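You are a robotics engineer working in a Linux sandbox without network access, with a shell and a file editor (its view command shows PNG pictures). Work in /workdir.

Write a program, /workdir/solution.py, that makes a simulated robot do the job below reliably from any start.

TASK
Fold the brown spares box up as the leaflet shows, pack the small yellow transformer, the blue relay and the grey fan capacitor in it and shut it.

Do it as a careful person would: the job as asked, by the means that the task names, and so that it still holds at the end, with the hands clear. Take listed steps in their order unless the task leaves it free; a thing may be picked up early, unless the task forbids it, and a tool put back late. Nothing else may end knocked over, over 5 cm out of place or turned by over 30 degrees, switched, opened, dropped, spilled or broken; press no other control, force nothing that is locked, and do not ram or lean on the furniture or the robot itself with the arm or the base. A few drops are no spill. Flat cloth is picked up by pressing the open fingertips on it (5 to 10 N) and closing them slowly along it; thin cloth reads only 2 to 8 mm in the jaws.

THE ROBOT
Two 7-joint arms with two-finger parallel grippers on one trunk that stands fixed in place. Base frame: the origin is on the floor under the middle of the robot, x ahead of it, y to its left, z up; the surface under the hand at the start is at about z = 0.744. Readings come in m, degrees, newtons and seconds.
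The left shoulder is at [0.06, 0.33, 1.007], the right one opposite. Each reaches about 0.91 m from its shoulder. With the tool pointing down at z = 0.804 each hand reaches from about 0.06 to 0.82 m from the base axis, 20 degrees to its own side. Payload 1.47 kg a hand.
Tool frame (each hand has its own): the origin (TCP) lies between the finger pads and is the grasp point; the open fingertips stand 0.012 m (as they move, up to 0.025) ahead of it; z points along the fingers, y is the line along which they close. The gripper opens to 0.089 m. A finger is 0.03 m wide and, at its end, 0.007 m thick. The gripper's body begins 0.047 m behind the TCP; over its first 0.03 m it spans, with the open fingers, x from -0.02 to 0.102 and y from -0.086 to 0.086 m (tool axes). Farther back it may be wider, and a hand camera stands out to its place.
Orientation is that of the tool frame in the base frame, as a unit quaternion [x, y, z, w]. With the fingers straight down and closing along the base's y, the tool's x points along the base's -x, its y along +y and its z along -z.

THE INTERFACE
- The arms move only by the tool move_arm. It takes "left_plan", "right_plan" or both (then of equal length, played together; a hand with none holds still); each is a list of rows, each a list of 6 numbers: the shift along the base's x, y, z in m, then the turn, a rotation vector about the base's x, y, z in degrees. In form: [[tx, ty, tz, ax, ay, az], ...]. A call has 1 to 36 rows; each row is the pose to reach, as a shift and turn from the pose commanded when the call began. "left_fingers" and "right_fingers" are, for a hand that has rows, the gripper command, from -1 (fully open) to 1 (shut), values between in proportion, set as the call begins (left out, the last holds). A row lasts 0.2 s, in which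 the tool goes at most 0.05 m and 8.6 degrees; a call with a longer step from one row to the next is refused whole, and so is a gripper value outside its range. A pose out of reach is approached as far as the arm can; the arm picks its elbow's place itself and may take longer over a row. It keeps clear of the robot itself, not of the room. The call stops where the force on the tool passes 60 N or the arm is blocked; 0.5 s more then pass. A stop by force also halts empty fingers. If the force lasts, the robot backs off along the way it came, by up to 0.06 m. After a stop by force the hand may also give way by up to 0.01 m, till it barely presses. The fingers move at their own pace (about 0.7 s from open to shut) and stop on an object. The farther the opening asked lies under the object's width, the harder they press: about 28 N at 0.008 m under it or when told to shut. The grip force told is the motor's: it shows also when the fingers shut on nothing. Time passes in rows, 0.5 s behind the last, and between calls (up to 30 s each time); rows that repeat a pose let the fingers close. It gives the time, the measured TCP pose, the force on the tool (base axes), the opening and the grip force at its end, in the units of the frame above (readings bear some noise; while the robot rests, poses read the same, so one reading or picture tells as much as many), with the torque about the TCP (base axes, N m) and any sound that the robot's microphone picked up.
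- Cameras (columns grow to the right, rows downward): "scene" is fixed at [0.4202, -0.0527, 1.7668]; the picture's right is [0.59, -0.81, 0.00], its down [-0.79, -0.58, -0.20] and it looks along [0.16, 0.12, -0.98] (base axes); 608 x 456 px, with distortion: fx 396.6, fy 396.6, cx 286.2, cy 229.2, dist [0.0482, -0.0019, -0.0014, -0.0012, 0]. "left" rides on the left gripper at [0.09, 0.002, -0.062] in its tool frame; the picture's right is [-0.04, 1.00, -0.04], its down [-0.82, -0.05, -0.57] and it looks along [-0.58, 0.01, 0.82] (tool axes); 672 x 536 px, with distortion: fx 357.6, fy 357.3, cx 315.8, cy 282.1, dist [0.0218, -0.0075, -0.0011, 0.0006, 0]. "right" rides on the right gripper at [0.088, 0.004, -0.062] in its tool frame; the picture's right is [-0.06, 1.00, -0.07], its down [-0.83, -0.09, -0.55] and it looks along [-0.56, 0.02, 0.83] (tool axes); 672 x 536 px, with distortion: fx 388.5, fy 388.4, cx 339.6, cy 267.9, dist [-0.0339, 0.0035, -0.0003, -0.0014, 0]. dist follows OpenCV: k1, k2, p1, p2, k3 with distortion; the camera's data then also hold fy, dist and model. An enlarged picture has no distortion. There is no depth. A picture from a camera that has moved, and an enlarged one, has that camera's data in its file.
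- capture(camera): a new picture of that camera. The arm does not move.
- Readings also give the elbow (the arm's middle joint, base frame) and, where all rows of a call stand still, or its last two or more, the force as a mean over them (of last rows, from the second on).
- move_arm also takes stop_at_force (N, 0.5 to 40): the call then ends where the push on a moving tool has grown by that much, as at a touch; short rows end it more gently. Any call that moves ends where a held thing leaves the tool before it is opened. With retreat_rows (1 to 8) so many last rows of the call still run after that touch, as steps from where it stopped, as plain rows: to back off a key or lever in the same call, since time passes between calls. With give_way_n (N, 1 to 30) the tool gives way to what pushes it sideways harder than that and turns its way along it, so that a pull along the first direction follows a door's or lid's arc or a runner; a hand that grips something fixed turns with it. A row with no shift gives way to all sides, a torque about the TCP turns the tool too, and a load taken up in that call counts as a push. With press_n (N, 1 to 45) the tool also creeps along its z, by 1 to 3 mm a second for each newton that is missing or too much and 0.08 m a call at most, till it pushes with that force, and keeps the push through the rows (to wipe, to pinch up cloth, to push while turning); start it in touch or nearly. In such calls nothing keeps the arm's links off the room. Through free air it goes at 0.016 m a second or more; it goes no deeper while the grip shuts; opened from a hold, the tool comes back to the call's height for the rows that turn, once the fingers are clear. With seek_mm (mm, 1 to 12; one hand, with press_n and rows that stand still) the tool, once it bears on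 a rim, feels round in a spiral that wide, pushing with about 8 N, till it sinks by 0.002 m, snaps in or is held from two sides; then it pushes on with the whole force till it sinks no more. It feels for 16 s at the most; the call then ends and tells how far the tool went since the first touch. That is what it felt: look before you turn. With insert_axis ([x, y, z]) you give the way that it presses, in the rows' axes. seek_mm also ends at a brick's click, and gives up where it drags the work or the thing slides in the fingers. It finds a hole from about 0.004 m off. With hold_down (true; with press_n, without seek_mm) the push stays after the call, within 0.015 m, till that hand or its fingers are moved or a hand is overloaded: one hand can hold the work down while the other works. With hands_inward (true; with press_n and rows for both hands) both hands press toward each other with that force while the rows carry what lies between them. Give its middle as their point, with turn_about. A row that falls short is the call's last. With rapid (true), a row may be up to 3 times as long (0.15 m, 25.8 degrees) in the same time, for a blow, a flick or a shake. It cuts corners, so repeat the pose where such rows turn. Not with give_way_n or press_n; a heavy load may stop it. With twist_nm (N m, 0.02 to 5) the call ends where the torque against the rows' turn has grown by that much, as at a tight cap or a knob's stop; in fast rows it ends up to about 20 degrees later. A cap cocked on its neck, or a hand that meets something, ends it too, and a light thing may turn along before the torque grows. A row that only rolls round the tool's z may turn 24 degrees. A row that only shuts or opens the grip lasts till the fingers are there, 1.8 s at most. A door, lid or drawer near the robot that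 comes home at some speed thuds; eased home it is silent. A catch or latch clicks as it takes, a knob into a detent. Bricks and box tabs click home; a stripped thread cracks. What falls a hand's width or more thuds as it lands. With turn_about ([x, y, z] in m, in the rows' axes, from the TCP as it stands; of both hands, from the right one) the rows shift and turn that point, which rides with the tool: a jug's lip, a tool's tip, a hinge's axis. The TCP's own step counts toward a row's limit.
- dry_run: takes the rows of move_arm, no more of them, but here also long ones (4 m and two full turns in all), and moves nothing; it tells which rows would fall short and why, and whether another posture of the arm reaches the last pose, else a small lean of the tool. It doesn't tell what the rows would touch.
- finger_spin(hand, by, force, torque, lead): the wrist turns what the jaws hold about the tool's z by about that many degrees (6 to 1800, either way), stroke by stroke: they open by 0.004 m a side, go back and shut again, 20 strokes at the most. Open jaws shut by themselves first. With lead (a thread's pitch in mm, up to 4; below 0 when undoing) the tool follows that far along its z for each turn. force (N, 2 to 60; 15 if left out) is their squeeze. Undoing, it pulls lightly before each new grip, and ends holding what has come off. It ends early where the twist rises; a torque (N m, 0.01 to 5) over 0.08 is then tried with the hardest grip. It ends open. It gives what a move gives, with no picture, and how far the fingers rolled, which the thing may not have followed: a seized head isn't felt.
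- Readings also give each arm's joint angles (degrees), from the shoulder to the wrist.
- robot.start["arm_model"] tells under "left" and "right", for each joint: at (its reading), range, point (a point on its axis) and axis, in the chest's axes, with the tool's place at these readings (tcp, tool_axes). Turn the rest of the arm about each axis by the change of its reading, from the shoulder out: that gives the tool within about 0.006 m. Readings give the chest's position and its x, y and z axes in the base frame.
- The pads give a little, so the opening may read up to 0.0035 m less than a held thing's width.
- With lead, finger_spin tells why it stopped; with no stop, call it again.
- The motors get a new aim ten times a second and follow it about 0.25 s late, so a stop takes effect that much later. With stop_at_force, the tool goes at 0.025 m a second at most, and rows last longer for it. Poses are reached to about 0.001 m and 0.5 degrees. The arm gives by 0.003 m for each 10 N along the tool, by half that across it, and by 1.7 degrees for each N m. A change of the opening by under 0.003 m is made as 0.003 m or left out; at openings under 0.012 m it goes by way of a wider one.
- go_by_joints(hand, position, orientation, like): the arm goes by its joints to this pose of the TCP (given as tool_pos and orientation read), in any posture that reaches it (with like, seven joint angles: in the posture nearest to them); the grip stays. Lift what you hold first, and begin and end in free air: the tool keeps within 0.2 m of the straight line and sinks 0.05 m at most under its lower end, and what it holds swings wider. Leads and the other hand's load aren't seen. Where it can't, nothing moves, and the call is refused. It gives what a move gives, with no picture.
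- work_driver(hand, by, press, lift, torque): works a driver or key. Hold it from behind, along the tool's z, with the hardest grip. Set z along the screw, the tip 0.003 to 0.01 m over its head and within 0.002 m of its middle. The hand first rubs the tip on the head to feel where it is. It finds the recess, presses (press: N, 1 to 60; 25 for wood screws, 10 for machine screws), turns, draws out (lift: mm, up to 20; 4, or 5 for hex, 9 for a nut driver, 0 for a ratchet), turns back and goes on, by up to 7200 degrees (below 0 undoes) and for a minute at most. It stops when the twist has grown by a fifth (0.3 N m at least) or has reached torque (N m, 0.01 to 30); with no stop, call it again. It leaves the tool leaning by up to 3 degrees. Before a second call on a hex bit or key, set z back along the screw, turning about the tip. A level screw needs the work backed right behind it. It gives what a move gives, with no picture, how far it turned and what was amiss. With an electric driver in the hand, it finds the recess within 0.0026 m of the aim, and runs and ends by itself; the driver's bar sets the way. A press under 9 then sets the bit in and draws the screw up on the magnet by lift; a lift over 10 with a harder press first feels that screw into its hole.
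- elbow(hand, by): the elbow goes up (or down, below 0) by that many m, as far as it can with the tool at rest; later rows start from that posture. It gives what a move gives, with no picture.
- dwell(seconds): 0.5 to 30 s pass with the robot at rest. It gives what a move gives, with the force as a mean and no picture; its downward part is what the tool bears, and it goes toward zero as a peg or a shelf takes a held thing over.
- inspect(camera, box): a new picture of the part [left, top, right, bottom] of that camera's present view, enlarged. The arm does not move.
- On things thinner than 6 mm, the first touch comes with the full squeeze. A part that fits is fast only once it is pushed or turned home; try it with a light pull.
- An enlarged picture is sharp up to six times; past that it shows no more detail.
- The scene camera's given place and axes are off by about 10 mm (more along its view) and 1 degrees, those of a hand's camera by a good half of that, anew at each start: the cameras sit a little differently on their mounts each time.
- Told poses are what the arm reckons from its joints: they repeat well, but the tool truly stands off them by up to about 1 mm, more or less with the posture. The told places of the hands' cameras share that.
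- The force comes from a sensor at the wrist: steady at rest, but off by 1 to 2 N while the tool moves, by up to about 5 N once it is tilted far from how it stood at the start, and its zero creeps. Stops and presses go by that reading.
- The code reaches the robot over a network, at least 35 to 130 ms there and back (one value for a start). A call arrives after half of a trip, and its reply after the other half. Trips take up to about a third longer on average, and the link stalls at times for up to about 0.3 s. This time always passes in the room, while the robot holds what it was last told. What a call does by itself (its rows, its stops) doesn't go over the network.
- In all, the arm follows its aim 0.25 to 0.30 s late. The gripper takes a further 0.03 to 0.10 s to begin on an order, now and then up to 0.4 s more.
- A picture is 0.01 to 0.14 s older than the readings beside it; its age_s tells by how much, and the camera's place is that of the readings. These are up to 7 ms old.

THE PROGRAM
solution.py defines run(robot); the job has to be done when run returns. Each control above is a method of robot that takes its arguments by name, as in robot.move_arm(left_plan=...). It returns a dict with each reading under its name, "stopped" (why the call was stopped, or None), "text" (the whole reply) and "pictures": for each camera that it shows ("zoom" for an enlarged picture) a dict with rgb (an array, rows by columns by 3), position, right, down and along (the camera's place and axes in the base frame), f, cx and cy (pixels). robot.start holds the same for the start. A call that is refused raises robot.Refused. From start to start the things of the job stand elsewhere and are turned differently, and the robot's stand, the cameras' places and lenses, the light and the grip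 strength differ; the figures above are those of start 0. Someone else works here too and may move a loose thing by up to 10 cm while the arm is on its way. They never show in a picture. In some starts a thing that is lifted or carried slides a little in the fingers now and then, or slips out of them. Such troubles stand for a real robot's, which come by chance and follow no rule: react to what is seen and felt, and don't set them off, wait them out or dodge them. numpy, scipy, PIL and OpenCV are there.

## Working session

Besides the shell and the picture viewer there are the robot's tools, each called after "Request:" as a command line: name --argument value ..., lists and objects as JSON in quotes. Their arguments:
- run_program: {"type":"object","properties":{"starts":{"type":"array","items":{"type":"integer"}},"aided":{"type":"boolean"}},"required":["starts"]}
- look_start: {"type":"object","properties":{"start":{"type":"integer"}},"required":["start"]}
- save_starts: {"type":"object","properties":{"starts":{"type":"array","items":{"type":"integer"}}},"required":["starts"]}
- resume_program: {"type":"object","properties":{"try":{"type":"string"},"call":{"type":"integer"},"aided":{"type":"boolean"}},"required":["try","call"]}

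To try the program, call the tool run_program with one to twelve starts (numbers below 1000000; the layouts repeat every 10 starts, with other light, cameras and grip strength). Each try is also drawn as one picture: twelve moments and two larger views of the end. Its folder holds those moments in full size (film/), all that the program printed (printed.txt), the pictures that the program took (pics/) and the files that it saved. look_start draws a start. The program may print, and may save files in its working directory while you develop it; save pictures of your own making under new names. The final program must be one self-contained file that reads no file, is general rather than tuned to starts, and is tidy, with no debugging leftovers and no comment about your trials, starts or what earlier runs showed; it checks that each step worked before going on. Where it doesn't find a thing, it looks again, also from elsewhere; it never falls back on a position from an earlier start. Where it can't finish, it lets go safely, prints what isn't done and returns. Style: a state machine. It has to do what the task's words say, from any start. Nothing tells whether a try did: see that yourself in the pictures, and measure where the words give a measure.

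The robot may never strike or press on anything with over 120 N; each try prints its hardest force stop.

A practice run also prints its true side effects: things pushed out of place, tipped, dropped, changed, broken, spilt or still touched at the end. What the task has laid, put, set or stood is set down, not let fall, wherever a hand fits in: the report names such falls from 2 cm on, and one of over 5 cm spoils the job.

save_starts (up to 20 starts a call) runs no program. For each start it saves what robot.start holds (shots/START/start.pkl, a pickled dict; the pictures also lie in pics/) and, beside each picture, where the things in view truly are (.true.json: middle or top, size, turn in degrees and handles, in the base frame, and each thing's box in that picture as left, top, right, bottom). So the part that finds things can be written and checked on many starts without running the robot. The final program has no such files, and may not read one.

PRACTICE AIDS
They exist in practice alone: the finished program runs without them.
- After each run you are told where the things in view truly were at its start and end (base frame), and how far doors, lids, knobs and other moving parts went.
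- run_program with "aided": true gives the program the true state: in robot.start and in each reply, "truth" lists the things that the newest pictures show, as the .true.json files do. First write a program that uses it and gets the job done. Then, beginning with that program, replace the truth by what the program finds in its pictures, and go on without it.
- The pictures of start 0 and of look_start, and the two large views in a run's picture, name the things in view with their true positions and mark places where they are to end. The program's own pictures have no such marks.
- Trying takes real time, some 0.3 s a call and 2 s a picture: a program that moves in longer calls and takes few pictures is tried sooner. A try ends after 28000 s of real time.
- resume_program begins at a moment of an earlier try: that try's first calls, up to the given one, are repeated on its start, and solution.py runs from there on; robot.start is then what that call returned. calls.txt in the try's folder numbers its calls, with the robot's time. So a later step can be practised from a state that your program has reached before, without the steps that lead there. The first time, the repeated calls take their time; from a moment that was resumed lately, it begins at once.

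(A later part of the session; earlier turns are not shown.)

```bash
cd /workdir/dev; cat a_motion.py b_model.py c_sight.py
```

```text
"""Folds the spares box, packs the three parts in it and shuts it.

The box is tracked by fitting a jointed model of the blank to edges in the hand cameras' pictures.
Each state of the job looks first, acts only on what is still undone, and names the next state.
"""
import re
from collections import Counter
from typing import NamedTuple

import cv2
import numpy as np
from scipy.optimize import least_squares
from scipy.spatial.transform import Rotation

HANDS = ("left", "right")
SIDE = {"left": -1, "right": 1}
OTHER = {"left": "right", "right": "left"}
SHOULDER = {"left": np.array([0.06, 0.33, 1.007]), "right": np.array([0.06, -0.33, 1.007])}
ELBOW_UP = [0, 5, 0, 120, 0, 65, 0]
JAW_MAX = 0.0889
FINGERTIP = np.array([0.015, 0.0065])  # half the size of the shut fingers' end
UPRIGHT = np.diag([1.0, -1.0, -1.0])
UP = np.array([0.0, 0.0, 1.0])
DOWN = -UP


# ---------------------------------------------------------------- geometry

def turn(axis, degrees):
    c, s = np.cos(np.radians(degrees)), np.sin(np.radians(degrees))
    return np.array({"x": ((1, 0, 0), (0, c, -s), (0, s, c)),
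                     "y": ((c, 0, s), (0, 1, 0), (-s, 0, c)),
                     "z": ((c, -s, 0), (s, c, 0), (0, 0, 1))}[axis])


def attitude(camera, to_x=0.0, to_y=0.0):
    """Fingers down, camera at the azimuth `camera`, wrist leaning towards +x and +y."""
    return turn("y", to_x) @ turn("x", -to_y) @ turn("z", camera) @ UPRIGHT


def sweep(first, last, step):
    return np.linspace(first, last, int(np.ceil(abs(last - first) / step)) + 1)


def wrapped(degrees, period=360):
    return (degrees + period / 2) % period - period / 2


def moved(pose, by):
    return pose[0] + by, pose[1]


def tip_ahead(opening):
    """How far the fingertips stand ahead of the TCP."""
    return np.sqrt(0.055 ** 2 - (0.0355 - (JAW_MAX - opening) / 2) ** 2) - 0.030


def spare_reach(hand, pose):
    """How much the arm could still stretch at this pose."""
    p, r = pose
    to_shoulder = SHOULDER[hand] - (p - 0.247 * r[:, 2])
    along = to_shoulder @ r[:, 2]
    return 0.649 - np.hypot(along, np.linalg.norm(to_shoulder - along * r[:, 2]) - 0.076)


class Frame:
    """A place and axes in the base frame. Its methods take points and attitudes in its own axes."""

    def __init__(self, origin, axes):
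        self.origin, self.axes = np.array(origin, float), axes

    @property
    def yaw(self):
        return np.degrees(np.arctan2(self.axes[1, 0], self.axes[0, 0]))

    def point(self, p):
        return self.origin + np.array(p) @ self.axes.T

    def local(self, p):
        return (np.array(p) - self.origin) @ self.axes

    def child(self, offset, rotation):
        return Frame(self.point(offset), self.axes @ rotation)

    def tool(self, point, att, jaw=0.0, finger=0):
        """Tool pose with the middle of the fingertips, or the edge of pad `finger` (+-1), at a point."""
        r = self.axes @ att
        return self.point(point) - r @ [0, finger * jaw / 2, tip_ahead(jaw)], r

    def touch(self, point, att, push):
        """Tool pose in which the leading edge of the shut fingers, pushing along `push`, is at a point."""
        lead = np.clip(5 * (np.array(push) @ att)[:2], -1, 1) * FINGERTIP
        return self.tool(np.array(point) - att[:, :2] @ lead, att)

    def bear(self, point, att, push):
        """Like touch, but the middle of the fingertips stays over the point while they roll."""
        rise = np.abs(np.array(push) @ att)[:2] @ FINGERTIP
        return self.tool(np.array(point) - rise * np.array(push), att)


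class Trouble(Exception):
    """A step did not go as planned."""


# ---------------------------------------------------------------- arms

class Arms:
    """Moves the hands through absolute poses (position, rotation matrix)."""

    def __init__(self, robot):
        self.robot = robot
        self.reading = robot.start
        self.aim = {hand: self.pose(hand) for hand in HANDS}

    def pose(self, hand):
        return (np.array(self.reading[hand + "_tool_pos"]),
                Rotation.from_quat(self.reading[hand + "_orientation"]).as_matrix())

    def opening(self, hand):
        return self.reading[hand + "_gripper_width"]

    def fingertips(self, hand):
        p, r = self.pose(hand)
        return p + r[:, 2] * tip_ahead(self.opening(hand))

    def give(self, hand):
        """How far the load on a hand has pushed it off its aim."""
        return self.pose(hand)[0] - self.aim[hand][0]

    def _rows(self, ways, step, angle):
        rows = {hand: [self.aim[hand]] for hand in ways}
        for i in range(max(map(len, ways.values()))):
            legs = {}
            for hand, way in ways.items():
                (p0, r0), (p1, r1) = rows[hand][-1], way[min(i, len(way) - 1)]
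                legs[hand] = p0, r0, p1 - p0, Rotation.from_matrix(r1 @ r0.T).as_rotvec()
            count = int(np.ceil(max(max(np.linalg.norm(d) / step, np.degrees(np.linalg.norm(v)) / angle, 1)
                                    for _, _, d, v in legs.values()) - 1e-6))
            for hand, (p0, r0, d, v) in legs.items():
                rows[hand] += [(p0 + d * k / count, Rotation.from_rotvec(v * k / count).as_matrix() @ r0)
                               for k in range(1, count + 1)]
        return {hand: poses[1:] for hand, poses in rows.items()}

    def move(self, ways, jaws=None, step=0.04, angle=8.0, carrying=False, **options):
        """Leads each hand through its poses. Tells whether an asked-for touch ended the move."""
        rows = self._rows(ways, step, angle)
        for hand, opening in (jaws or {}).items():
            options[hand + "_fingers"] = float(np.clip(1 - 2 * opening / JAW_MAX, -1, 1))
        while all(rows.values()):
            plans = {}
            for hand, poses in rows.items():
                p0, r0 = self.aim[hand]
                plans[hand + "_plan"] = [
                    np.r_[p - p0, Rotation.from_matrix(r @ r0.T).as_rotvec(degrees=True)].tolist()
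                    for p, r in poses[:36]]
            self.reading = self.robot.move_arm(**plans, **options)
            why = self.reading["stopped"]
            for hand, poses in rows.items():
                self.aim[hand] = self.pose(hand) if why else poses[:36][-1]
            if "out of reach" in self.reading["text"] and max(np.linalg.norm(self.give(hand)) for hand in rows) > 0.01:
                self.aim.update({hand: self.pose(hand) for hand in rows})
                raise Trouble("a pose is out of reach")
            if not why:
                rows = {hand: poses[36:] for hand, poses in rows.items()}
            elif "left the tool" in why and not carrying:
                # Empty fingers that come off the card are reported as a lost load.
                done = int(re.search(r"row (\d+)", why).group(1)) - 1
                rows = self._rows({hand: poses[min(done, len(poses) - 1):] for hand, poses in rows.items()},
                                  step, angle)
            elif "as was asked" in why:
                return True
            else:
                raise Trouble(why)
        return False

    def go(self, hand, way, jaw=None, **options):
        return self.move({hand: way}, None if jaw is None else {hand: jaw}, **options)

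    def approach(self, hand, way, **options):
        """A move on which the hand should meet nothing."""
        if self.go(hand, way, stop_at_force=6, **options):
            raise Trouble(f"the {hand} hand met something on its way")

    def shift(self, hand, by, **options):
        return self.go(hand, [moved(self.aim[hand], by)], **options)

    def set_jaw(self, hand, opening):
        self.go(hand, [self.aim[hand]] * 2, jaw=opening)

    def let_go(self, hand, jaw, back):
        self.set_jaw(hand, jaw)
        self.shift(hand, -back * self.aim[hand][1][:, 2])

    def retreat(self, hand, by):
        """Shifts the hand from where it really is, drawing it in if the arm would be stretched."""
        self.aim[hand] = self.pose(hand)
        pose = moved(self.aim[hand], by)
        missing = max(0.0, 0.01 - spare_reach(hand, pose))
        self.go(hand, [moved(pose, 1.5 * missing * (SHOULDER[hand] - pose[0]))], step=0.02)

    def straighten(self, hand):
        """Brings a drifted elbow back over the arm; the hand must be in free air."""
        if abs(self.reading[hand + "_joint angles"][2]) > 20:
            p, r = self.aim[hand]
            try:
                self.reading = self.robot.go_by_joints(
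                    hand=hand, position=p.tolist(), orientation=Rotation.from_matrix(r).as_quat().tolist(),
                    like=ELBOW_UP)
            except self.robot.Refused:
                return
            if self.reading["stopped"]:
                self.aim[hand] = self.pose(hand)


# ---------------------------------------------------------------- the box and the parts

CARD = 0.003
HALF_X, HALF_Y = 0.0865, 0.0765  # the base, between its creases; +y is towards the lid
LID_LENGTH = 0.1423
WALL_HEIGHT = 0.0515
EDGE_ON = turn("x", 90)  # in a panel's axes: fingers astride it, pointing at its crease


class Panel(NamedTuple):
    """A panel of the blank. Its x runs along its crease, y away from it, z out of its inner face."""
    parent: str
    crease: np.ndarray
    heading: np.ndarray
    outline: np.ndarray


def blank_panels():
    """The cutting pattern, given in mm."""
    def mirrored(*half):
        return list(half) + [(-x, y) for x, y in half[::-1]]

    pattern = {
        "base": (None, (0, 0), 0, mirrored((86.5, -76.5), (86.5, 76.5))),
        "front": ("base", (0, -76.5), 180, mirrored((88.2, 0), (88.2, 49))),
        "top": ("front", (0, 49), 0, mirrored((84.5, 0), (84.5, 6.5))),
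        "inner": ("top", (0, 6.5), 0, mirrored((84.5, 0), (81, 45.5))),
        "back": ("base", (0, 76.5), 0, mirrored((86.3, 0), (86.3, 48.2))),
        "lid": ("back", (0, 48.2), 0, mirrored((82.5, 0), (82.5, 142.3))),
        "flap": ("lid", (0, 142.3), 0, mirrored((77, 0), (65, 38.5))),
    }
    front_ear = ((3.2, 0), (3.2, 60.2), (36.5, 60.2), (47, 40.2), (47, 0))
    back_ear = ((3.2, 0), (3.2, 55.2), (36, 55.2), (46, 35.2), (46, 0))
    wing = ((6.3, 0), (13, 15), (27, 27), (49, 39.5), (119.3, 39.5), (134.8, 0))
    for name, s in SIDE.items():
        side = name + " side"
        pattern[side] = ("base", (s * 86.5, 0), -90 * s, mirrored((73.3, 0), (73.3, 48.5)))
        pattern[name + " front ear"] = (side, (s * 73.3, 0), -90 * s, [(-s * x, y) for x, y in front_ear])
        pattern[name + " back ear"] = (side, (-s * 73.3, 0), 90 * s, [(s * x, y) for x, y in back_ear])
        pattern[name + " wing"] = ("lid", (s * 82, 0), -90 * s, [(-s * x, y) for x, y in wing])
    return {name: Panel(parent, np.r_[crease, 0] / 1000, turn("z", heading), np.array(outline) / 1000)
            for name, (parent, crease, heading, outline) in pattern.items()}


PANELS = blank_panels()


class Box:
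    """Where the box stands (x, y, yaw, table height) and how far each crease is folded.

    The angle of "inner" is the whole curl of the inner wall against the front wall; the narrow
    wall top between them takes its share of that.
    """

    def __init__(self, place, table, angle=None):
        self.place, self.table = np.array(place, float), table
        self.angle = dict(angle or dict.fromkeys(PANELS, 0.0))
        self.frame = Frame((*self.place[:2], table), turn("z", self.place[2]))
        self._panels = {"base": self.frame.child((0, 0, CARD / 2), np.eye(3))}

    def at(self, place):
        return Box(place, self.table, self.angle)

    def bent(self, angles):
        return Box(self.place, self.table, {**self.angle, **angles})

    def fold(self, name):
        """The angle between a panel and its parent."""
        if name not in ("top", "inner"):
            return self.angle[name]
        top = np.interp(self.angle["inner"], [0, 45, 110, 179], [0, 42, 58, 80])
        return top if name == "top" else self.angle["inner"] - top

    def panel(self, name):
        if name not in self._panels:
            parent, crease, heading, _ = PANELS[name]
            self._panels[name] = self.panel(parent).child(crease, heading @ turn("x", self.fold(name)))
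        return self._panels[name]

    def outside(self, name, x, y):
        """A point on a panel's outer face and the direction that folds it, in the box's axes."""
        panel = self.panel(name)
        return self.frame.local(panel.point((x, y, -CARD / 2))), panel.axes[:, 2] @ self.frame.axes


class Part(NamedTuple):
    """A part's body: the frame under its middle and its size. It is gripped along its y."""
    frame: Frame
    size: np.ndarray


# ---------------------------------------------------------------- seeing

class View:
    """A hand camera's picture. Its edges are kept as a field of doubled gradient directions."""

    CONTRASTS = np.float32([[0.33, 1.0, -0.8], [0.33, 0.0, 1.6], [0.33, -1.0, -0.8]])

    def __init__(self, picture, hand, mounts):
        self.hand, self.mounts = hand, mounts
        self.told = Frame(picture["position"], np.c_[picture["right"], picture["down"], picture["along"]])
        self.focal = np.array([picture["f"], picture.get("fy", picture["f"])])
        self.centre = np.array([picture["cx"], picture["cy"]])
        self.distortion = picture.get("dist", np.zeros(5))
        rgb = cv2.GaussianBlur(np.float32(picture["rgb"]), (0, 0), 0.7)
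        self.colour = np.log(rgb / np.median(rgb) + 0.1) @ self.CONTRASTS  # light, warm, green
        gx, gy = (cv2.Sobel(self.colour, cv2.CV_32F, *order, scale=1 / 8) for order in ((1, 0), (0, 1)))
        xx, yy, xy = ((a * b).sum(axis=2) for a, b in ((gx, gx), (gy, gy), (gx, gy)))
        energy = 2.75 * cv2.GaussianBlur(xx + yy, (0, 0), 2) + 0.03 ** 2
        black = cv2.erode(np.uint8(rgb.max(axis=2) < 0.33 * np.median(rgb)), np.ones((9, 9)))
        clear = 1 - np.float32(cv2.dilate(black, np.ones((19, 19))))
        self._fields = {0: np.dstack([(xx - yy) / energy * clear, 2 * xy / energy * clear, clear])}

    @property
    def camera(self):
        mount = self.mounts[self.hand]
        return self.told.child(mount[:3], cv2.Rodrigues(np.radians(mount[3:]))[0])

    def project(self, points):
        local = self.camera.local(points)
        x, y = (np.clip(local[..., i] / np.maximum(local[..., 2], 0.001), -2, 2) for i in (0, 1))
        k1, k2, p1, p2, k3 = self.distortion
        r2 = x * x + y * y
        gain = 1 + r2 * (k1 + r2 * (k2 + r2 * k3)) + 2 * (p1 * y + p2 * x)
        return self.centre + self.focal * np.stack([x * gain + p2 * r2, y * gain + p1 * r2], axis=-1)

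    def trace(self, points, tangents):
        """Pixels of points on edges, the edges' normals there and their pixels per mm."""
        pixels = self.project(points)
        along = self.project(points + 0.001 * tangents) - pixels
        scale = np.linalg.norm(along, axis=-1) + 1e-9
        return pixels, along[..., ::-1] * (1, -1) / scale[..., None], scale

    def match(self, pixels, normals, blur=0, doubt=0.0):
        """About 1 where the picture has such an edge, -doubt where it has none, 0 where it is hidden."""
        if blur not in self._fields:
            self._fields[blur] = cv2.GaussianBlur(self._fields[0], (0, 0), blur)
            self._fields[blur][..., :2] *= np.hypot(1, blur)
        field = read(self._fields[blur], pixels)
        nx, ny = normals[..., 0], normals[..., 1]
        return field[..., 0] * (nx * nx - ny * ny) + field[..., 1] * 2 * nx * ny - doubt * field[..., 2]

    def support(self, points, tangents, blur=0, doubt=0.0):
        """How well each row of edge points lies on the picture's edges."""
        pixels, normals, scale = self.trace(points, tangents)
        return (self.match(pixels, normals, blur, doubt) * np.minimum(scale, 1)).sum(axis=-1)


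def read(image, pixels):
    grid = np.float32(pixels).reshape(-1, *pixels.shape[-2:]) if pixels.size else np.zeros((1, 1, 2), "f")
    return np.resize(cv2.remap(image, grid, None, cv2.INTER_LINEAR), (*pixels.shape[:-1], 3))


def placed(places, points, moving=True):
    """Points, given in a thing's own axes, at each of many places (x, y, yaw)."""
    c, s = np.cos(np.radians(places[:, 2:3])), np.sin(np.radians(places[:, 2:3]))
    x, y, z = np.moveaxis(points, -1, 0)
    return np.stack([c * x - s * y + moving * places[:, :1], s * x + c * y + moving * places[:, 1:2], z + 0 * c], -1)


def search(score, guesses, step, blurs):
    """Narrows guesses, about `step` apart, down to the one that scores best on ever sharper edges."""
    dice = np.random.default_rng(0)
    for blur in blurs:
        scores = np.concatenate([score(part, blur) for part in np.array_split(guesses, len(guesses) // 500 + 1)])
        best = guesses[np.argsort(-scores)[:30]]
        jitter = dice.normal(size=(600, len(step))) * step * 0.45 * blur / blurs[0]
        guesses = np.vstack([best, np.repeat(best, 20, axis=0) + jitter])
    return best[0], scores.max()


def grid(centre, reach, step):
    axes = [c + s * np.arange(-round(r / s), round(r / s) + 1) for c, r, s in zip(centre, reach, step)]
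    return np.stack(np.meshgrid(*axes, indexing="ij"), axis=-1).reshape(-1, len(axes))


class Rim(NamedTuple):
    """Points round a panel with their outward normals, and the panel's bounding lines."""
    points: np.ndarray
    outward: np.ndarray
    creased: np.ndarray
    lines: np.ndarray


def panel_rim(name):
    outline = PANELS[name].outline
    points, outward, lines = [], [], []
    for a, b in zip(outline, np.roll(outline, -1, axis=0)):
        normal = (b - a)[::-1] * (1, -1) / np.linalg.norm(b - a)
        normal *= np.sign(normal @ (a - outline.mean(axis=0)))
        lines.append((*normal, normal @ a))
        count = round(np.linalg.norm(b - a) / 0.004)
        points += [(*(a + (b - a) * (i + 0.5) / count), 0) for i in range(count)]
        outward += [(*normal, 0)] * count
    points, outward = np.array(points), np.array(outward)
    own = np.ones(len(points), bool)
    for child in PANELS.values():
        if child.parent == name:
            own &= np.abs(Frame(child.crease, child.heading).local(points)[:, 1]) > 0.001
    return Rim(points[own], outward[own], np.abs(points[own, 1]) < 1e-6, np.array(lines))


RIMS = {name: panel_rim(name) for name in PANELS}


def box_edges(box, eye):
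    """The points of the box's outlines and folds that show from `eye`: panel -> (points, tangents)."""
    edges = {}
    for name, rim in RIMS.items():
        sight = box.panel(name).local(eye) - rim.points
        face = np.sign(sight[:, 2])
        rim_shows = ((sight * rim.outward).sum(axis=1) > 0) & ~rim.creased
        offset = np.c_[0 * face, rim.creased * (face > 0), np.where(rim_shows, -face, face)] * CARD / 2
        keep = ~rim.creased | (abs(box.fold(name)) > 35)
        edges[name] = (rim.points + offset)[keep], np.cross(UP, rim.outward)[keep]
    points, _ = in_room(box, edges)
    shows = np.ones(len(points), bool)
    for name, rim in RIMS.items():
        start, end = box.panel(name).local(points), box.panel(name).local(eye)
        share = start[:, 2:] / (start[:, 2:] - end[2])
        hit = (start + share * (end - start))[:, :2]
        inside = (hit @ rim.lines[:, :2].T < rim.lines[:, 2]).all(axis=1)
        shows &= ~(inside & (share[:, 0] > 0) & (share[:, 0] < 1))
    ends = np.cumsum([len(p) for p, _ in edges.values()])
    return {name: (p[keep], t[keep]) for (name, (p, t)), keep in zip(edges.items(), np.split(shows, ends))}


def in_room(box, edges):
    return (np.vstack([box.panel(name).point(points) for name, (points, _) in edges.items()]),
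            np.vstack([tangents @ box.panel(name).axes.T for name, (_, tangents) in edges.items()]))


class Sight:
    """Finds the box, the table's edge and the parts."""

    DOUBT = 0.25

    def __init__(self, robot):
        self.robot = robot
        self.mounts = {hand: np.zeros(6) for hand in HANDS}  # corrections of the told cameras: m, degrees

    def shoot(self, hand):
        return View(self.robot.capture(camera=hand)["pictures"][hand], hand, self.mounts)

    @staticmethod
    def outline(box, view):
        return in_room(box, box_edges(box, view.camera.origin))

    def score(self, box, views, blur):
        return sum(view.support(*self.outline(box, view), blur, self.DOUBT) for view in views)

    def agreement(self, box, views):
        """The share of the box's edges that the pictures bear out."""
        found = np.concatenate([view.match(*view.trace(*self.outline(box, view))[:2], 1, self.DOUBT) for view in views])
        return np.sum(found > 0) / max(np.count_nonzero(found), 100)

    def locate(self, box, views, reach):
        """Looks for the box, folded as it is, within `reach` (x, y, yaw) of its place."""
        outlines = [self.outline(box, view) for view in views]
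        outlines = [(box.frame.local(p) + box.table * UP, t @ box.frame.axes) for p, t in outlines]

        def score(places, blur):
            return sum(view.support(placed(places, p[::3]), placed(places, t[::3], False), blur)
                       for view, (p, t) in zip(views, outlines))

        step = 0.011, 0.011, 4
        return box.at(search(score, grid(box.place, reach, step), step, (6, 3, 1.5))[0])

    def fit(self, box, views, creases, spans, cameras=False):
        """Pulls the box's edges onto the picture's, which are looked for `spans` pixels around."""
        def unpack(x):
            self.mounts.update(left=x[4:10], right=x[10:16])
            return Box(x[:3], x[3], {**box.angle, **dict(zip(creases, x[16:]))})

        first = np.r_[box.place, box.table, self.mounts["left"], self.mounts["right"], [box.angle[c] for c in creases]]
        leeway = np.r_[0.02, 0.02, 10, 0, np.tile(np.repeat([0.006, 0.7], 3), 2) * cameras, [8] * len(creases)]
        knobs = np.diag(leeway)[leeway > 0]
        change = np.zeros(len(knobs))
        for span in spans:
            now = unpack(first + change @ knobs)
            marks = []
            for view in views:
                edges = box_edges(now, view.camera.origin)
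                pixels, normals, scale = view.trace(*in_room(now, edges))
                steps = np.linspace(-span, span, 41)
                across = pixels[:, None] + steps[:, None] * normals[:, None]
                strength = sum(view.match(across + side * normals[:, None, ::-1] * (1, -1), normals[:, None])
                               for side in (-3, -1.5, 0, 1.5, 3)) / 5
                strength *= 1 - 0.6 * (steps / span) ** 2
                weight = np.clip(strength.max(axis=1) - 0.15, 0, 1) * np.minimum(scale, 1)
                marks.append((view, edges, pixels + steps[strength.argmax(axis=1), None] * normals, normals, weight))

            def misses(change):
                trial = unpack(first + change @ knobs)
                return np.concatenate([((view.project(in_room(trial, edges)[0]) - found) * normals).sum(axis=1)
                                       for view, edges, found, normals, _ in marks])

            miss = misses(change)
            slope = np.array([misses(change + nudge) - miss for nudge in 0.01 * np.eye(len(knobs))]).T / 0.01
            step = np.zeros(len(knobs))
            for _ in range(4):
                weight = np.concatenate([mark[-1] for mark in marks]) / (1 + (3 * (miss + slope @ step) / span) ** 2) / span
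                step = -np.linalg.solve(slope.T * weight @ slope + np.eye(len(knobs)), slope.T * weight @ miss + change)
            change += step
        return unpack(first + change @ knobs)

    def find_blank(self, views, box):
        return self.locate(box, views[-2:], (0.16, 0.25, 180))

    def calibrate(self, views, box):
        return self.fit(box, views, (), (14, 12, 9, 6, 4, 3, 2), cameras=True)

    def track(self, box, views, creases):
        box = self.fit(self.locate(box, views, (0.04, 0.04, 12)), views, (), (4, 3))
        for name in creases:
            lowest, highest = -75 if "ear" in name else 0, 180 if name == "inner" else 114
            box = max((box.bent({name: a}) for a in sweep(lowest, highest, 2.5)),
                      key=lambda trial: self.score(trial, views, 1.5))
        return self.fit(box, views, creases, (4, 3, 2))
```

```bash
cd /workdir/dev; cat d_job.py
```

```text
# ---------------------------------------------------------------- the job

# Places of the box (x, y, yaw), reckoned from the table's front edge.
OVER_EDGE = (-0.01, 0.10, -90)
SIDEWAYS = (0.07, 0.08, 0)
PACKING = (0.11, 0.09, 0)
WING_PLACE = {"left": (0.13, 0.10, 72), "right": (0.09, 0.07, -90)}
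WING_SWING = {"left": 72, "right": 30}
PARKING = [(x, y) for x in (0.09, 0.17) for y in (-0.44, -0.365, -0.29)]
CLEAR_OF_BOX = -0.26
BERTH = {"capacitor": (0.036, 0.005), "relay": (-0.034, 0.032), "transformer": (-0.034, -0.021)}

# On the flat blank: its middle, the best place for a pin, and for each direction of a push
# the hand that gives it and the distance of the pushed edge from the middle.
MIDDLE = np.array([0.0, 0.055])
PIN = np.array([0.0, 0.135])
SHOVES = {-90: ("left", 0.2505), 180: ("left", 0.135), 0: ("left", 0.135), 90: ("right", 0.235)}

# Least angles at which the creases have to rest for the next step to work.
SIDE_UP, FRONT_EAR_IN, BACK_EAR_IN, WALL_RAISED, WING_IN, FLAP_IN = 85, 84, 88, 28, 91, 35
SET = 0.65  # share of a further bend that a crease keeps
HOLD = 4  # seconds for a crease to take its set
VISITS = 10


class Job:
    def __init__(self, robot):
        self.robot = robot
        self.arms = Arms(robot)
        self.sight = Sight(robot)
        self.box = Box((0.6, 0.18, 0), 0.744)
        self.bench = None
        self.parts = {}
        self.packed = set()
        self.bends = {}
        self.loaded = False
        self.locked = False

    # -- looking

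    def view_pose(self, hand, target, aside, height):
        x, y = np.clip(target[0] - 0.04, 0.46, 0.6), -SIDE[hand] * aside
        lean = np.clip(np.degrees(np.arctan2(x + 0.04 - target[0], height + 0.1)) - 25, -45, 0)
        return np.array([x, target[1] + y, self.box.table + height]), attitude(0, lean, np.clip(70 * y, -11, 11))

    def hover(self, *hands, aside=0.16):
        self.arms.move({hand: [self.view_pose(hand, self.box.place, aside, 0.24)] for hand in hands},
                       jaws=dict.fromkeys(hands, 0.0))
        for hand in hands:
            self.arms.straighten(hand)

    def glance(self, *creases):
        self.box = self.sight.track(self.box, [self.sight.shoot(hand) for hand in HANDS], creases)

    def look(self, *creases):
        self.hover(*HANDS)
        self.glance(*creases)

    def on_bench(self, x, y, yaw):
        return np.r_[self.bench.point((x, y, 0))[:2], self.bench.yaw + yaw]

    def lies_at(self, place, within=0.009):
        off = self.box.place - self.on_bench(*place)
        return abs(off[0]) < within and abs(off[1]) < 3 * within and abs(wrapped(off[2])) < 500 * within

    # -- holding and sliding the box

    def hold(self, hand, x, y, att, force=15):
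        """Holds the base down with shut fingers."""
        def at(*heights):
            return [self.box.frame.touch((x, y, z), att, DOWN) for z in heights]

        self.arms.go(hand, at(0.13, 0.06), jaw=0.0)
        self.arms.approach(hand, at(0.012))
        self.arms.go(hand, at(0.007, CARD + 0.0005))
        self.arms.go(hand, at(CARD + 0.0005) * 5, press_n=force, hold_down=True, insert_axis=DOWN.tolist())
        before = self.box.place
        self.glance()
        if np.hypot(*(self.box.place - before)[:2]) > 0.012:
            raise Trouble("the box moved before it was held")

    def release(self, hand):
        arms = self.arms
        arms.go(hand, [moved(arms.aim[hand], 0.02 * UP)] * 2, step=0.008)
        arms.aim[hand] = arms.pose(hand)
        arms.shift(hand, 0.09 * UP)

    def touch_down(self, hand, pose, depth):
        """Lowers the shut fingers from above. Tells whether they met something near the pose."""
        self.arms.go(hand, [moved(pose, 0.09 * UP), moved(pose, 0.04 * UP)], jaw=0.0)
        self.arms.approach(hand, [moved(pose, 0.006 * UP)])
        return self.arms.go(hand, [moved(pose, depth * DOWN)], step=0.001, stop_at_force=2.5)

    def edge_pusher(self, hand, spot, heading):
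        """Sets the shut fingers down beside the blank, narrow side first: the broad side would climb it.

        Gives their pose against the edge as the box goes along. Far out they lean, off the table they sink.
        """
        push, camera = turn("z", heading)[:, 0], 180 if heading else 0
        height = 0.0

        def pose(gap=0.0):
            behind = self.bench.local(self.box.frame.point((*spot, 0) - FINGERTIP[0] * push))[0]
            att = turn("z", heading) @ attitude(camera, np.interp(behind, [0, 0.1, 0.3, 0.38], [0, 15, 20, 35]))
            z = height - np.interp(behind, [-0.035, -0.02], [0.005, 0])
            return self.box.frame.touch((*spot, z) - gap * push, att, push)

        if self.touch_down(hand, pose(0.008), 0.003):
            height = self.arms.pose(hand)[0][2] - pose(0.008)[0][2]
        if height > 0.002:
            raise Trouble("the fingers did not come down beside the card")
        height += 0.0004
        self.arms.go(hand, [pose(0.008)])
        return pose

    def shove(self, by):
        """Pushes the blank at one edge, through its middle, as nearly along `by` as that edge allows."""
        x, y, _ = by @ self.box.frame.axes
        wanted = np.degrees(np.arctan2(y, x))
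        heading = min(SHOVES, key=lambda h: abs(wrapped(wanted - h)))
        hand, distance = SHOVES[heading]
        slant = np.radians(np.clip(wrapped(wanted - heading), -12, 12))
        way = turn("z", heading + np.degrees(slant))[:, 0]
        self.hover(OTHER[hand], aside=0.42)
        pose = self.edge_pusher(hand, MIDDLE - way[:2] * distance / np.cos(slant), heading)
        poses, start = [], self.box.place
        for gone in sweep(0, way @ (x, y, 0), 0.01):
            self.box = self.box.at(start + gone * self.box.frame.axes @ way)
            poses.append(pose())
        self.arms.go(hand, poses)
        self.arms.go(hand, [pose(0.006), moved(pose(0.006), 0.1 * UP)])

    def pivot(self, pin, angle):
        """Pins the blank down with one hand while the other pushes it round by a front ear."""
        arms, box, pusher = self.arms, self.box, "right" if angle < 0 else "left"
        holder, s = OTHER[pusher], SIDE[pusher]
        centre = box.frame.point((*pin, CARD))
        pose = self.edge_pusher(pusher, (s * 0.1335, -0.093), 90 + 90 * s)
        if not self.touch_down(holder, box.frame.tool((*pin, CARD), attitude(90)), 0.002):
            raise Trouble("the fingers did not meet the card")
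        p, r = moved(arms.aim[holder], 0.002 * DOWN)
        ways = {holder: [(p, r)], pusher: [pose(0.004)]}
        for a in sweep(0, angle, 2.5):
            self.box = box.at((*(centre + turn("z", a) @ (box.frame.origin - centre))[:2], box.place[2] + a))
            ways[holder].append((centre + turn("z", a) @ (p - centre), turn("z", a) @ r))
            ways[pusher].append(pose(-0.002))
        arms.move(ways)
        arms.go(pusher, [pose(0.006), moved(pose(0.006), 0.1 * UP)])
        self.release(holder)

    def slide_tray(self, place):
        """Slides the box along by its upright left side."""
        def pose(box):
            return box.bent({"left side": 90}).panel("left side").tool((0, 0.026, 0), EDGE_ON, CARD)

        start, change = self.box.place, self.on_bench(*place) - self.box.place
        self.hover("right", aside=0.3)
        self.arms.go("left", [moved(pose(self.box), z * UP) for z in (0.1, 0.045)], jaw=0.04)
        self.arms.approach("left", [pose(self.box)])
        self.grip_card("left")
        way = [self.box.at(start + change * (t * t, t, t)) for t in np.linspace(0, 1, 16)]
        self.arms.go("left", [pose(box) for box in way], step=0.015, angle=4)
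        self.box = way[-1]
        self.arms.let_go("left", 0.03, 0.08)

    # -- folding the tray

    def overbend(self, crease, first, wanted, most):
        """How far to bend a crease: further each time, by what it has sprung back too much."""
        more = (wanted - self.box.angle[crease]) / SET
        self.bends[crease] = min(most, self.bends[crease] + min(more, 15)) if crease in self.bends else first
        return self.bends[crease]

    def fold_side(self, hand):
        """Lifts the overhanging side from below and bends it over the base."""
        s, name = SIDE[hand], hand + " side"
        bend = self.overbend(name, 172, 93, 184)
        self.hold(OTHER[hand], -s * 0.01, 0.04, attitude(90, -s * 8))
        box, att = self.box, attitude(90 + 90 * s, s * 55)

        def pose(angle):
            spot, push = box.bent({name: angle}).outside(name, s * 0.045, np.interp(angle, [-10, 30], [0.043, 0.038]))
            return box.frame.touch(spot, att, push)

        def beside(x, z):
            return box.frame.touch((s * x, -0.045, z), att, UP)

        self.arms.go(hand, [beside(0.17, 0.1), beside(0.17, -0.006), beside(0.15, -0.008), beside(0.135, -0.008)])
        self.arms.go(hand, [pose(a) for a in sweep(-10, bend, 6)])
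        self.robot.dwell(seconds=HOLD)
        self.arms.go(hand, [pose(a) for a in sweep(bend, 50, 12)] + [beside(0.17, 0.1)])
        self.release(OTHER[hand])

    def fold_ears(self, hand, names):
        """Sweeps the ears in. That pushes their side outward, so it is set upright again."""
        s, side = SIDE[hand], hand + " side"
        self.hold(OTHER[hand], -s * 0.03, 0.035, attitude(90, -s * 14), 12)
        box, att = self.box.bent({side: 90}), attitude(90 - 90 * s, s * 8)

        def pose(name, angle):
            height = np.copysign(0.022, PANELS[name].outline[0, 0])
            spot, push = box.bent({name: angle}).outside(name, height, 0.038)
            return box.frame.bear(spot, att, push)

        def beside(x, z):
            return box.frame.touch((s * x, 0, z), att, (-s, 0, 0))

        for name in names:
            first = min(box.angle[name] - 22, 30)
            bend = self.overbend(name, 162 if "back" in name else 158, 94, 176)
            self.arms.go(hand, [moved(pose(name, first), 0.07 * UP), moved(pose(name, first), 0.035 * UP)])
            self.arms.approach(hand, [pose(name, first)])
            self.arms.go(hand, [pose(name, a) for a in sweep(first, bend, 10)])
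            self.robot.dwell(seconds=HOLD)
            self.arms.go(hand, [pose(name, a) for a in sweep(bend, 55, 15)] + [moved(pose(name, 55), 0.07 * UP)])
        self.arms.go(hand, [beside(0.125, 0.09), beside(0.125, 0.035), beside(0.1, 0.035)])
        self.arms.go(hand, [beside(0.08, 0.035)], step=0.003, stop_at_force=3)
        self.arms.go(hand, [beside(0.11, 0.035), beside(0.11, 0.1)])
        self.release(OTHER[hand])

    def raise_front(self):
        """Lifts the overhanging front wall by its end."""
        self.hold("left", 0.0, 0.035, attitude(90, -8))
        box, att = self.box, attitude(180, 60)

        def pose(angle, x=0.075):
            spot, _ = box.bent({"front": angle}).outside("front", -x, 0.036)
            return box.frame.touch(spot + 0.007 * DOWN, att, (0, 0.5, 1))

        above = box.frame.tool((0.14, -0.125, 0.1), att)
        self.arms.go("right", [above, pose(-15, 0.13), pose(-15)])
        self.arms.go("right", [pose(a) for a in sweep(-15, 96, 7)])
        self.robot.dwell(seconds=HOLD)
        self.arms.go("right", [pose(a) for a in sweep(92, 25, 12)] + [pose(25, 0.13), above])
        self.release("left")

    def on_inner_wall(self, front, curl, reach):
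        return self.box.bent({"front": front, "inner": curl}).outside("inner", 0, reach)

    def start_curl(self):
        """Stands the front wall against the ears and bends the inner wall level over them."""
        def pose(front, curl, back=0.0, up=0.0):
            point, push = self.on_inner_wall(front, curl, 0.03)
            return self.box.frame.touch(point + [0, -back, up], attitude(0, 0, -55 + curl / 3), push)

        self.hold("left", 0, 0.048, attitude(90, 0, 18))
        self.arms.go("right", [pose(25, 0, 0.035, 0.09), pose(25, 0, 0.035), pose(25, 0)])
        way = [pose(a, np.interp(a, [50, 90], [0, 50])) for a in sweep(25, 90, 6)]
        way += [pose(90, curl) for curl in sweep(55, 92, 6)]
        self.arms.go("right", way)
        self.robot.dwell(seconds=HOLD)
        self.arms.go("right", way[:4:-2] + [pose(45, 30, 0.025), pose(45, 30, 0.04, 0.06)])
        self.release("left")

    def roll_front(self):
        """Curls the inner wall down over the ears and squeezes it against the front wall."""
        def jaw(curl):
            return 0.0095 + 0.066 * np.cos(np.radians(max(curl, 90) / 2))

        def wrap(front, curl, back=0.0):
            point, push = self.on_inner_wall(front, curl, 0.033)
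            att = attitude(0, 0, -min(45, 180 - front - curl / 2))
            return self.box.frame.tool(point - back * push, att, jaw(curl), finger=-1)

        def squeeze(gap, lean):
            return self.box.frame.tool((0, -HALF_Y - CARD / 2, 0.012), attitude(0, 0, lean), gap, finger=1)

        arms, first = self.arms, (self.box.angle["front"] - 7, self.box.angle["inner"] - 12)
        upright = 90, max(65, first[1])
        self.hold("left", 0, 0.048, attitude(90, 0, 18))
        arms.go("right", [moved(wrap(*first, 0.035), 0.06 * UP), wrap(*first, 0.035)], jaw=jaw(first[1]))
        arms.go("right", [wrap(*a) for a in np.linspace(first, upright, 10)], step=0.01)
        for curl in sweep(upright[1], 135, 15):
            arms.go("right", [wrap(90, curl + 15)] * 3, jaw=jaw(curl), step=0.004, angle=4)
        # The tabs scrape over the base. Rocking the shut jaws outward draws the inner wall up off it.
        gap = 0.024
        for _ in range(6):
            arms.go("right", [squeeze(gap, 0)] * 3, jaw=gap + 0.006, angle=4)
            arms.set_jaw("right", 0)
            arms.go("right", [squeeze(0.016, -12)] * 3 + [squeeze(0.0095, 0)] * 3, angle=2)
            gap = arms.opening("right")
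            if gap < 0.011:
                break
        self.release("left")
        self.robot.dwell(seconds=HOLD)
        squeezed = 0.006 < arms.opening("right") < 0.011
        arms.let_go("right", 0.06, 0.07)
        if not squeezed:
            raise Trouble("the inner wall did not come down against the front wall")

    def lock_tabs(self):
        """Presses the rolled wall down over each tab, so that it clicks into its slot."""
        pressed = []
        for x in (-0.047, 0.047):
            top = self.box.frame.tool((x, -0.070, WALL_HEIGHT), UPRIGHT)
            self.arms.go("right", [moved(top, 0.04 * UP), moved(top, 0.01 * UP)], step=0.025)
            pressed.append(self.arms.go("right", [moved(top, 0.016 * DOWN)], step=0.002, stop_at_force=14))
            self.arms.go("right", [moved(top, 0.04 * UP)])
        self.locked = all(pressed)

    def raise_back(self):
        """Lifts the back wall and the lid by the overhanging wing."""
        self.hold("right", 0.0, -0.005, attitude(0, 0, -8))
        box, att = self.box, turn("z", 20) @ attitude(0, -8, 55)

        def pose(angle, out=0.0):
            spot, push = box.bent({"back": angle}).outside("lid", -0.106, 0.108)
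            return box.frame.touch(spot + out * np.array([-0.35, 1, 0]), att, push)
< truncated lines 311-406 >
...."""
        places = [self.bench.point((0.14, y, 0)) for y in (-0.1, -0.33, 0.12)]
        for place in ([self.parts[name].frame.origin] if name in self.parts else []) + places:
            for _ in range(3):
                views = []
                for aside in (0.1, -0.03):
                    self.arms.go("right", [self.view_pose("right", place, aside, 0.2)], jaw=JAW_MAX)
                    views.append(self.sight.shoot("right"))
                part = self.sight.find_part(name, views, self.box, self.bench)
                if part is None:
                    break
                if np.linalg.norm(part.frame.origin - place) < 0.05:
                    self.parts[name] = part
                    return part
                place = part.frame.origin
        self.parts.pop(name, None)
        raise Trouble(f"the {name} is not to be seen")

    @staticmethod
    def grasp_pose(point, att, width):
        """The pose with the fingertips just clear of the surface at a point."""
        clear = 0.005 + FINGERTIP[0] * abs(att[2, 0])
        return point + clear * UP - att[:, 2] * tip_ahead(width), att

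    def grasp(self, part):
        """The grip with the least lean that reaches the part, and the part's width in it."""
        grips = []
        for quarter in range(4):
            azimuth, width = wrapped(part.frame.yaw + 90 * quarter), part.size[1 - quarter % 2]
            for lean in (10, 0, -10, -20, -30, -38, -45):
                pose = self.grasp_pose(part.frame.origin, turn("z", azimuth) @ attitude(0, lean), width)
                if abs(azimuth) < 135 and spare_reach("right", pose) > 0.015:
                    grips.append((abs(lean) + 25 * (quarter % 2) + abs(azimuth) / 20, pose, width))
        if not grips:
            raise Trouble("a part lies out of reach")
        return min(grips, key=lambda grip: grip[0])[1:]

    def pick(self, part):
        arms = self.arms
        grasp, width = self.grasp(part)
        arms.straighten("right")
        arms.go("right", [moved(grasp, 0.06 * UP - 0.04 * grasp[1][:, 2]), moved(grasp, 0.05 * UP)], jaw=width + 0.022)
        arms.approach("right", [grasp])
        arms.set_jaw("right", 0)
        if abs(arms.opening("right") - width) > 0.012:
            arms.set_jaw("right", width + 0.022)
            raise Trouble("the fingers did not close on the part")
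        self.loaded = True
        arms.shift("right", 0.03 * UP, step=0.015, carrying=True)

    def put(self, point, yaw, wall=None):
        """Carries the held part low, rising only at `wall`, and sets it down by touch."""
        arms, width = self.arms, self.arms.opening("right")
        att = arms.aim["right"][1]
        att = turn("z", yaw - np.degrees(np.arctan2(att[1, 0], att[0, 0]))) @ att
        down = self.grasp_pose(point, att, width)
        way = [moved(down, 0.03 * UP)]
        if wall is not None:
            before = self.grasp_pose(wall, att, width)
            way = [moved(before, 0.03 * UP), moved(before, 0.062 * UP), moved(down, 0.059 * UP)] + way
        arms.go("right", way, step=0.025, angle=6, carrying=True)
        if not arms.go("right", [moved(down, 0.012 * DOWN)], step=0.003, stop_at_force=3, carrying=True):
            raise Trouble("the part did not come to rest")
        arms.set_jaw("right", width + 0.009)
        self.loaded = False
        arms.shift("right", 0.08 * UP)

    def in_box(self, part):
        """Whether the part lies inside, clear of where the wings and the flap will come."""
        corners = part.frame.point([part.size * (i, j, 0) for i in (-0.5, 0.5) for j in (-0.5, 0.5)])
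        return np.all(np.abs(self.box.frame.local(corners)[:, :2]) < (0.07, 0.057))

    # -- shutting

    def shut_lid(self):
        """The left hand brings the lid over, then backs the box while the right tucks the flap in.

        The right fingers stand astride the lid's front edge: one bends the flap, one holds the lid down.
        """
        arms, box, jaw, lever = self.arms, self.box, 0.045, 0.024
        back, lid, flap = (box.angle[name] for name in ("back", "lid", "flap"))

        def front(y, z):
            return box.frame.touch((0, y, z), attitude(0, 0, -58), (0, 1, 0))

        def behind(y, z):
            return box.frame.touch((0, y, z), attitude(0, 0, 40), (0, -1, 0))

        def on_top(z, lean):
            return box.frame.tool((0, -0.03, z), attitude(0, 0, lean), jaw, finger=-1)

        def push(back, lid):
            reach = np.interp(back + lid, [45, 120], [0.125, 0.07])
            spot, way = box.bent({"back": back, "lid": lid}).outside("lid", 0, reach)
            return box.frame.bear(spot, attitude(0, -10, np.interp(back + lid, [35, 90], [65, 58])), way)

        def tuck(lid, flap, more=0.0):
            bent = box.bent({"back": 90, "lid": lid, "flap": flap})
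            _, along, across = turn("x", flap) @ (0, lever, 0)
            on_flap, _ = bent.outside("flap", 0, lever)
            on_lid, _ = bent.outside("lid", 0, LID_LENGTH + along - np.sqrt(jaw ** 2 - across ** 2))
            _, y, z = on_lid - on_flap
            return box.frame.tool(on_flap + (0, more, 0), attitude(0, 0, -np.degrees(np.arctan2(z, y))), jaw, finger=1)

        arms.go("right", [front(-0.1, 0.13), front(-0.1, 0.042), front(-0.078, 0.042)], step=0.025)
        first = push(back - 13, lid)
        wide = moved(first, box.frame.axes @ (0, 0.03, 0))
        arms.go("left", [moved(wide, 0.13 * UP), wide, first])
        arms.go("left", [push(a, lid) for a in sweep(back - 13, 90, 5)] + [push(90, a) for a in sweep(lid, 62, 5)])
        arms.go("right", [front(-0.13, 0.05), front(-0.13, 0.16)])
        arms.go("right", [moved(tuck(62, flap), 0.06 * UP)], jaw=jaw)
        arms.go("right", [tuck(62, flap + 5)], step=0.015)
        arms.go("left", [behind(0.06, 0.1), behind(0.11, 0.08), behind(0.11, 0.04), behind(0.077, 0.04)], step=0.02)
        arms.go("right", [tuck(*a) for a in np.linspace((62, flap + 5), (66, 96), 8)])
        give = (arms.give("left") - arms.give("right")) @ box.frame.axes[:, 1]
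        more = np.clip(give + 0.001, 0.002, 0.007)
        arms.go("right", [tuck(69, 103, more), tuck(73, 103, more), tuck(78, 100, more)], step=0.003)
        blocked = arms.go("right", [on_top(0.072, -19), on_top(WALL_HEIGHT - 0.001, 2)], stop_at_force=10)
        self.robot.dwell(seconds=0.5 if blocked else HOLD)
        arms.go("right", [on_top(0.11, 0), front(-0.11, 0.15)], step=0.008)
        arms.go("left", [behind(0.13, 0.04), behind(0.17, 0.2)], step=0.01)

    # -- the states

    def survey(self):
        """find the blank and the table"""
        arms = self.arms
        views = []
        if arms.aim["left"][1][0, 0] < 0:
            views = [self.sight.shoot(hand) for hand in HANDS]
            via = {hand: -s * np.copysign(90, arms.reading[hand + "_joint angles"][6]) for hand, s in SIDE.items()}
            arms.move({hand: [(np.array([0.46, -s * 0.24, 1.0]), attitude(a)) for a in (via[hand], 0)]
                       for hand, s in SIDE.items()})
        self.hover(*HANDS, aside=0.2)
        views += [self.sight.shoot(hand) for hand in HANDS]
        self.box = self.sight.find_blank(views, self.box)
        arms.move({"left": [(np.array([0.55, self.box.place[1] + 0.17, 0.96]), attitude(65, -10))],
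                   "right": [(np.array([0.55, min(self.box.place[1], 0.2) - 0.2, 0.96]), attitude(-55, -10))]})
        views += [self.sight.shoot(hand) for hand in HANDS]
        spot = self.box.frame.tool((-0.04, 0.04, CARD), self.box.frame.axes.T @ UPRIGHT)
        arms.go("left", [moved(spot, 0.08 * UP), moved(spot, 0.02 * UP)])
        if not arms.go("left", [moved(spot, 0.02 * DOWN)], step=0.002, stop_at_force=4):
            raise Trouble("the fingers did not meet the card")
        table = arms.fingertips("left")[2] - CARD
        arms.shift("left", 0.08 * UP)
        self.box = self.sight.calibrate(views, Box(self.box.place, table))
        self.bench = self.sight.find_bench(views[-4:], self.box)
        return self.clear

    def clear(self):
        """set the parts aside"""
        self.hover("left", aside=0.25)
        for name in BERTH:
            if name not in self.parts:
                self.find(name)
        sideways = {name: self.bench.local(part.frame.origin)[1] for name, part in self.parts.items()}
        in_the_way = [name for name in BERTH if sideways[name] > CLEAR_OF_BOX]
        if not in_the_way:
            return self.sides
        name = min(in_the_way, key=sideways.get)
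        part = self.find(name)
        others = [other.frame.origin for other in self.parts.values() if other is not part]
        spots = [self.bench.point((x, y, 0)) for x, y in PARKING]
        spot = max(spots, key=lambda p: min([0.065] + [np.linalg.norm(p - other) for other in others]))
        self.pick(part)
        self.put(spot, self.bench.yaw)
        self.parts[name] = Part(Frame(spot, self.bench.axes), part.size)
        self.find(name)
        return self.clear

    def to_edge(self):
        """Moves the blank a step towards hanging over the table's edge, front wall first."""
        frame, goal = self.box.frame, self.box.at(self.on_bench(*OVER_EDGE)).frame
        angle = wrapped(goal.yaw - frame.yaw)
        # The one point of the blank that already lies where it has to end.
        pole = np.linalg.lstsq(np.eye(2) - turn("z", angle)[:2, :2], frame.local(goal.origin)[:2])[0]
        if np.all(np.abs(pole - PIN) < 0.06):
            self.pivot(pole, angle)
        elif abs(angle) > 30:
            self.shove(goal.point((*PIN, 0)) - frame.point((*PIN, 0)))
        else:
            self.pivot(PIN, angle + 45)

    def sides(self):
        """fold the sides up"""
        self.look(*[name for name in PANELS if f"{name.split()[0]} side" in self.bends and "wing" not in name])
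        low = [hand for hand in HANDS if self.box.angle[hand + " side"] < SIDE_UP]
        if not low:
            return self.ears
        if self.bends or self.lies_at(OVER_EDGE):
            self.fold_side(low[0])
        else:
            self.to_edge()
        return self.sides

    def ears(self):
        """fold the ears in"""
        self.look(*[name for name in self.bends if "ear" in name])
        for hand in HANDS:
            wanted = {hand + " front ear": FRONT_EAR_IN, hand + " back ear": BACK_EAR_IN}
            names = [name for name, angle in wanted.items() if self.box.angle[name] < angle]
            if names:
                self.fold_ears(hand, names)
                return self.ears
        return self.front_wall

    def front_wall(self):
        """raise the front wall"""
        self.look("front")
        if self.box.angle["front"] > WALL_RAISED:
            return self.roll
        self.raise_front()
        return self.front_wall

    def roll(self):
        """roll the inner wall over and lock its tabs"""
        self.look("front", "inner")
        if self.box.angle["front"] > 80 and self.box.angle["inner"] > 165:
            if self.locked:
                return self.back_wall
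            self.lock_tabs()
        elif not self.lies_at(SIDEWAYS):
            self.slide_tray(SIDEWAYS)
        elif self.box.angle["inner"] < 25:
            self.start_curl()
        else:
            self.locked = False
            self.roll_front()
        return self.roll

    def back_wall(self):
        """raise the back wall"""
        self.look("back", "lid")
        if self.box.angle["back"] > WALL_RAISED:
            return self.wings
        if self.bench.local(self.box.panel("lid").point((-0.106, 0.108, 0)))[0] < -0.024:
            self.raise_back()
        else:
            self.slide_tray(SIDEWAYS)
        return self.back_wall

    def wings(self):
        """fold the lid's wings in"""
        self.look("back", "lid", "left wing", "right wing")
        flat = [side for side in HANDS[::-1] if self.box.angle[side + " wing"] < WING_IN]
        if not flat:
            return self.flap
        self.take_lid()
        for side in flat:
            self.fold_wing(side)
        self.carry(PACKING)
        self.arms.go("left", self.lid_way()[::-1])
        self.arms.let_go("left", 0.03, 0.08)
        self.arms.shift("left", 0.06 * UP)
        return self.wings

    def flap(self):
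        """fold the lid's flap in"""
        self.look("flap")
        if self.box.angle["flap"] > FLAP_IN:
            return self.pack
        self.fold_flap()
        return self.flap

    def pack(self):
        """pack the parts"""
        self.look()
        self.hover("left", aside=0.34)
        for name, berth in BERTH.items():
            if name in self.packed:
                continue
            part = self.find(name)
            if self.in_box(part):
                self.packed.add(name)
                continue
            berth = self.box.frame.child((*berth, CARD), np.eye(3))
            self.pick(part)
            self.put(berth.origin, berth.yaw, wall=self.box.frame.point((BERTH[name][0], -0.135, 0)))
            self.parts[name] = Part(berth, part.size)
            return self.pack
        return self.shut

    def shut(self):
        """shut the lid"""
        self.look("back", "lid", "flap")
        if self.box.angle["back"] + self.box.angle["lid"] > 176 and self.box.angle["flap"] > 60:
            return None
        self.shut_lid()
        self.box = self.box.bent({"back": 88, "lid": 92, "flap": 86})
        return self.shut

    # -- the machine

    def withdraw(self):
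        """Sets down what is held, lets go and lifts both hands clear."""
        arms = self.arms
        if self.loaded and arms.reading["right_finger_force"] > 5:
            arms.shift("right", 0.1 * DOWN, stop_at_force=3)
        self.loaded = False
        for hand in HANDS[::-1]:
            if arms.opening(hand) > 0.001:
                arms.set_jaw(hand, min(arms.opening(hand) + 0.02, JAW_MAX))
            if arms.fingertips(hand)[2] < self.box.table + 0.2:
                arms.retreat(hand, -0.07 * arms.aim[hand][1][:, 2])
                arms.retreat(hand, (self.box.table + 0.22 - arms.aim[hand][0][2]) * UP)

    def run(self, state=None):
        steps = [self.survey, self.clear, self.sides, self.ears, self.front_wall, self.roll,
                 self.back_wall, self.wings, self.flap, self.pack, self.shut]
        state, visits = state or steps[0], Counter()
        while state and visits[state] < VISITS:
            visits[state] += 1
            try:
                state = state()
            except (Trouble, self.robot.Refused) as trouble:
                print(f"While trying to {state.__doc__}: {trouble}")
                try:
                    self.withdraw()
                except (Trouble, self.robot.Refused) as trouble:
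                    print(f"While withdrawing: {trouble}")
        if state:
            print("Not done: " + "; ".join(step.__doc__ for step in steps[steps.index(state):]))


def run(robot):
    Job(robot).run()
```

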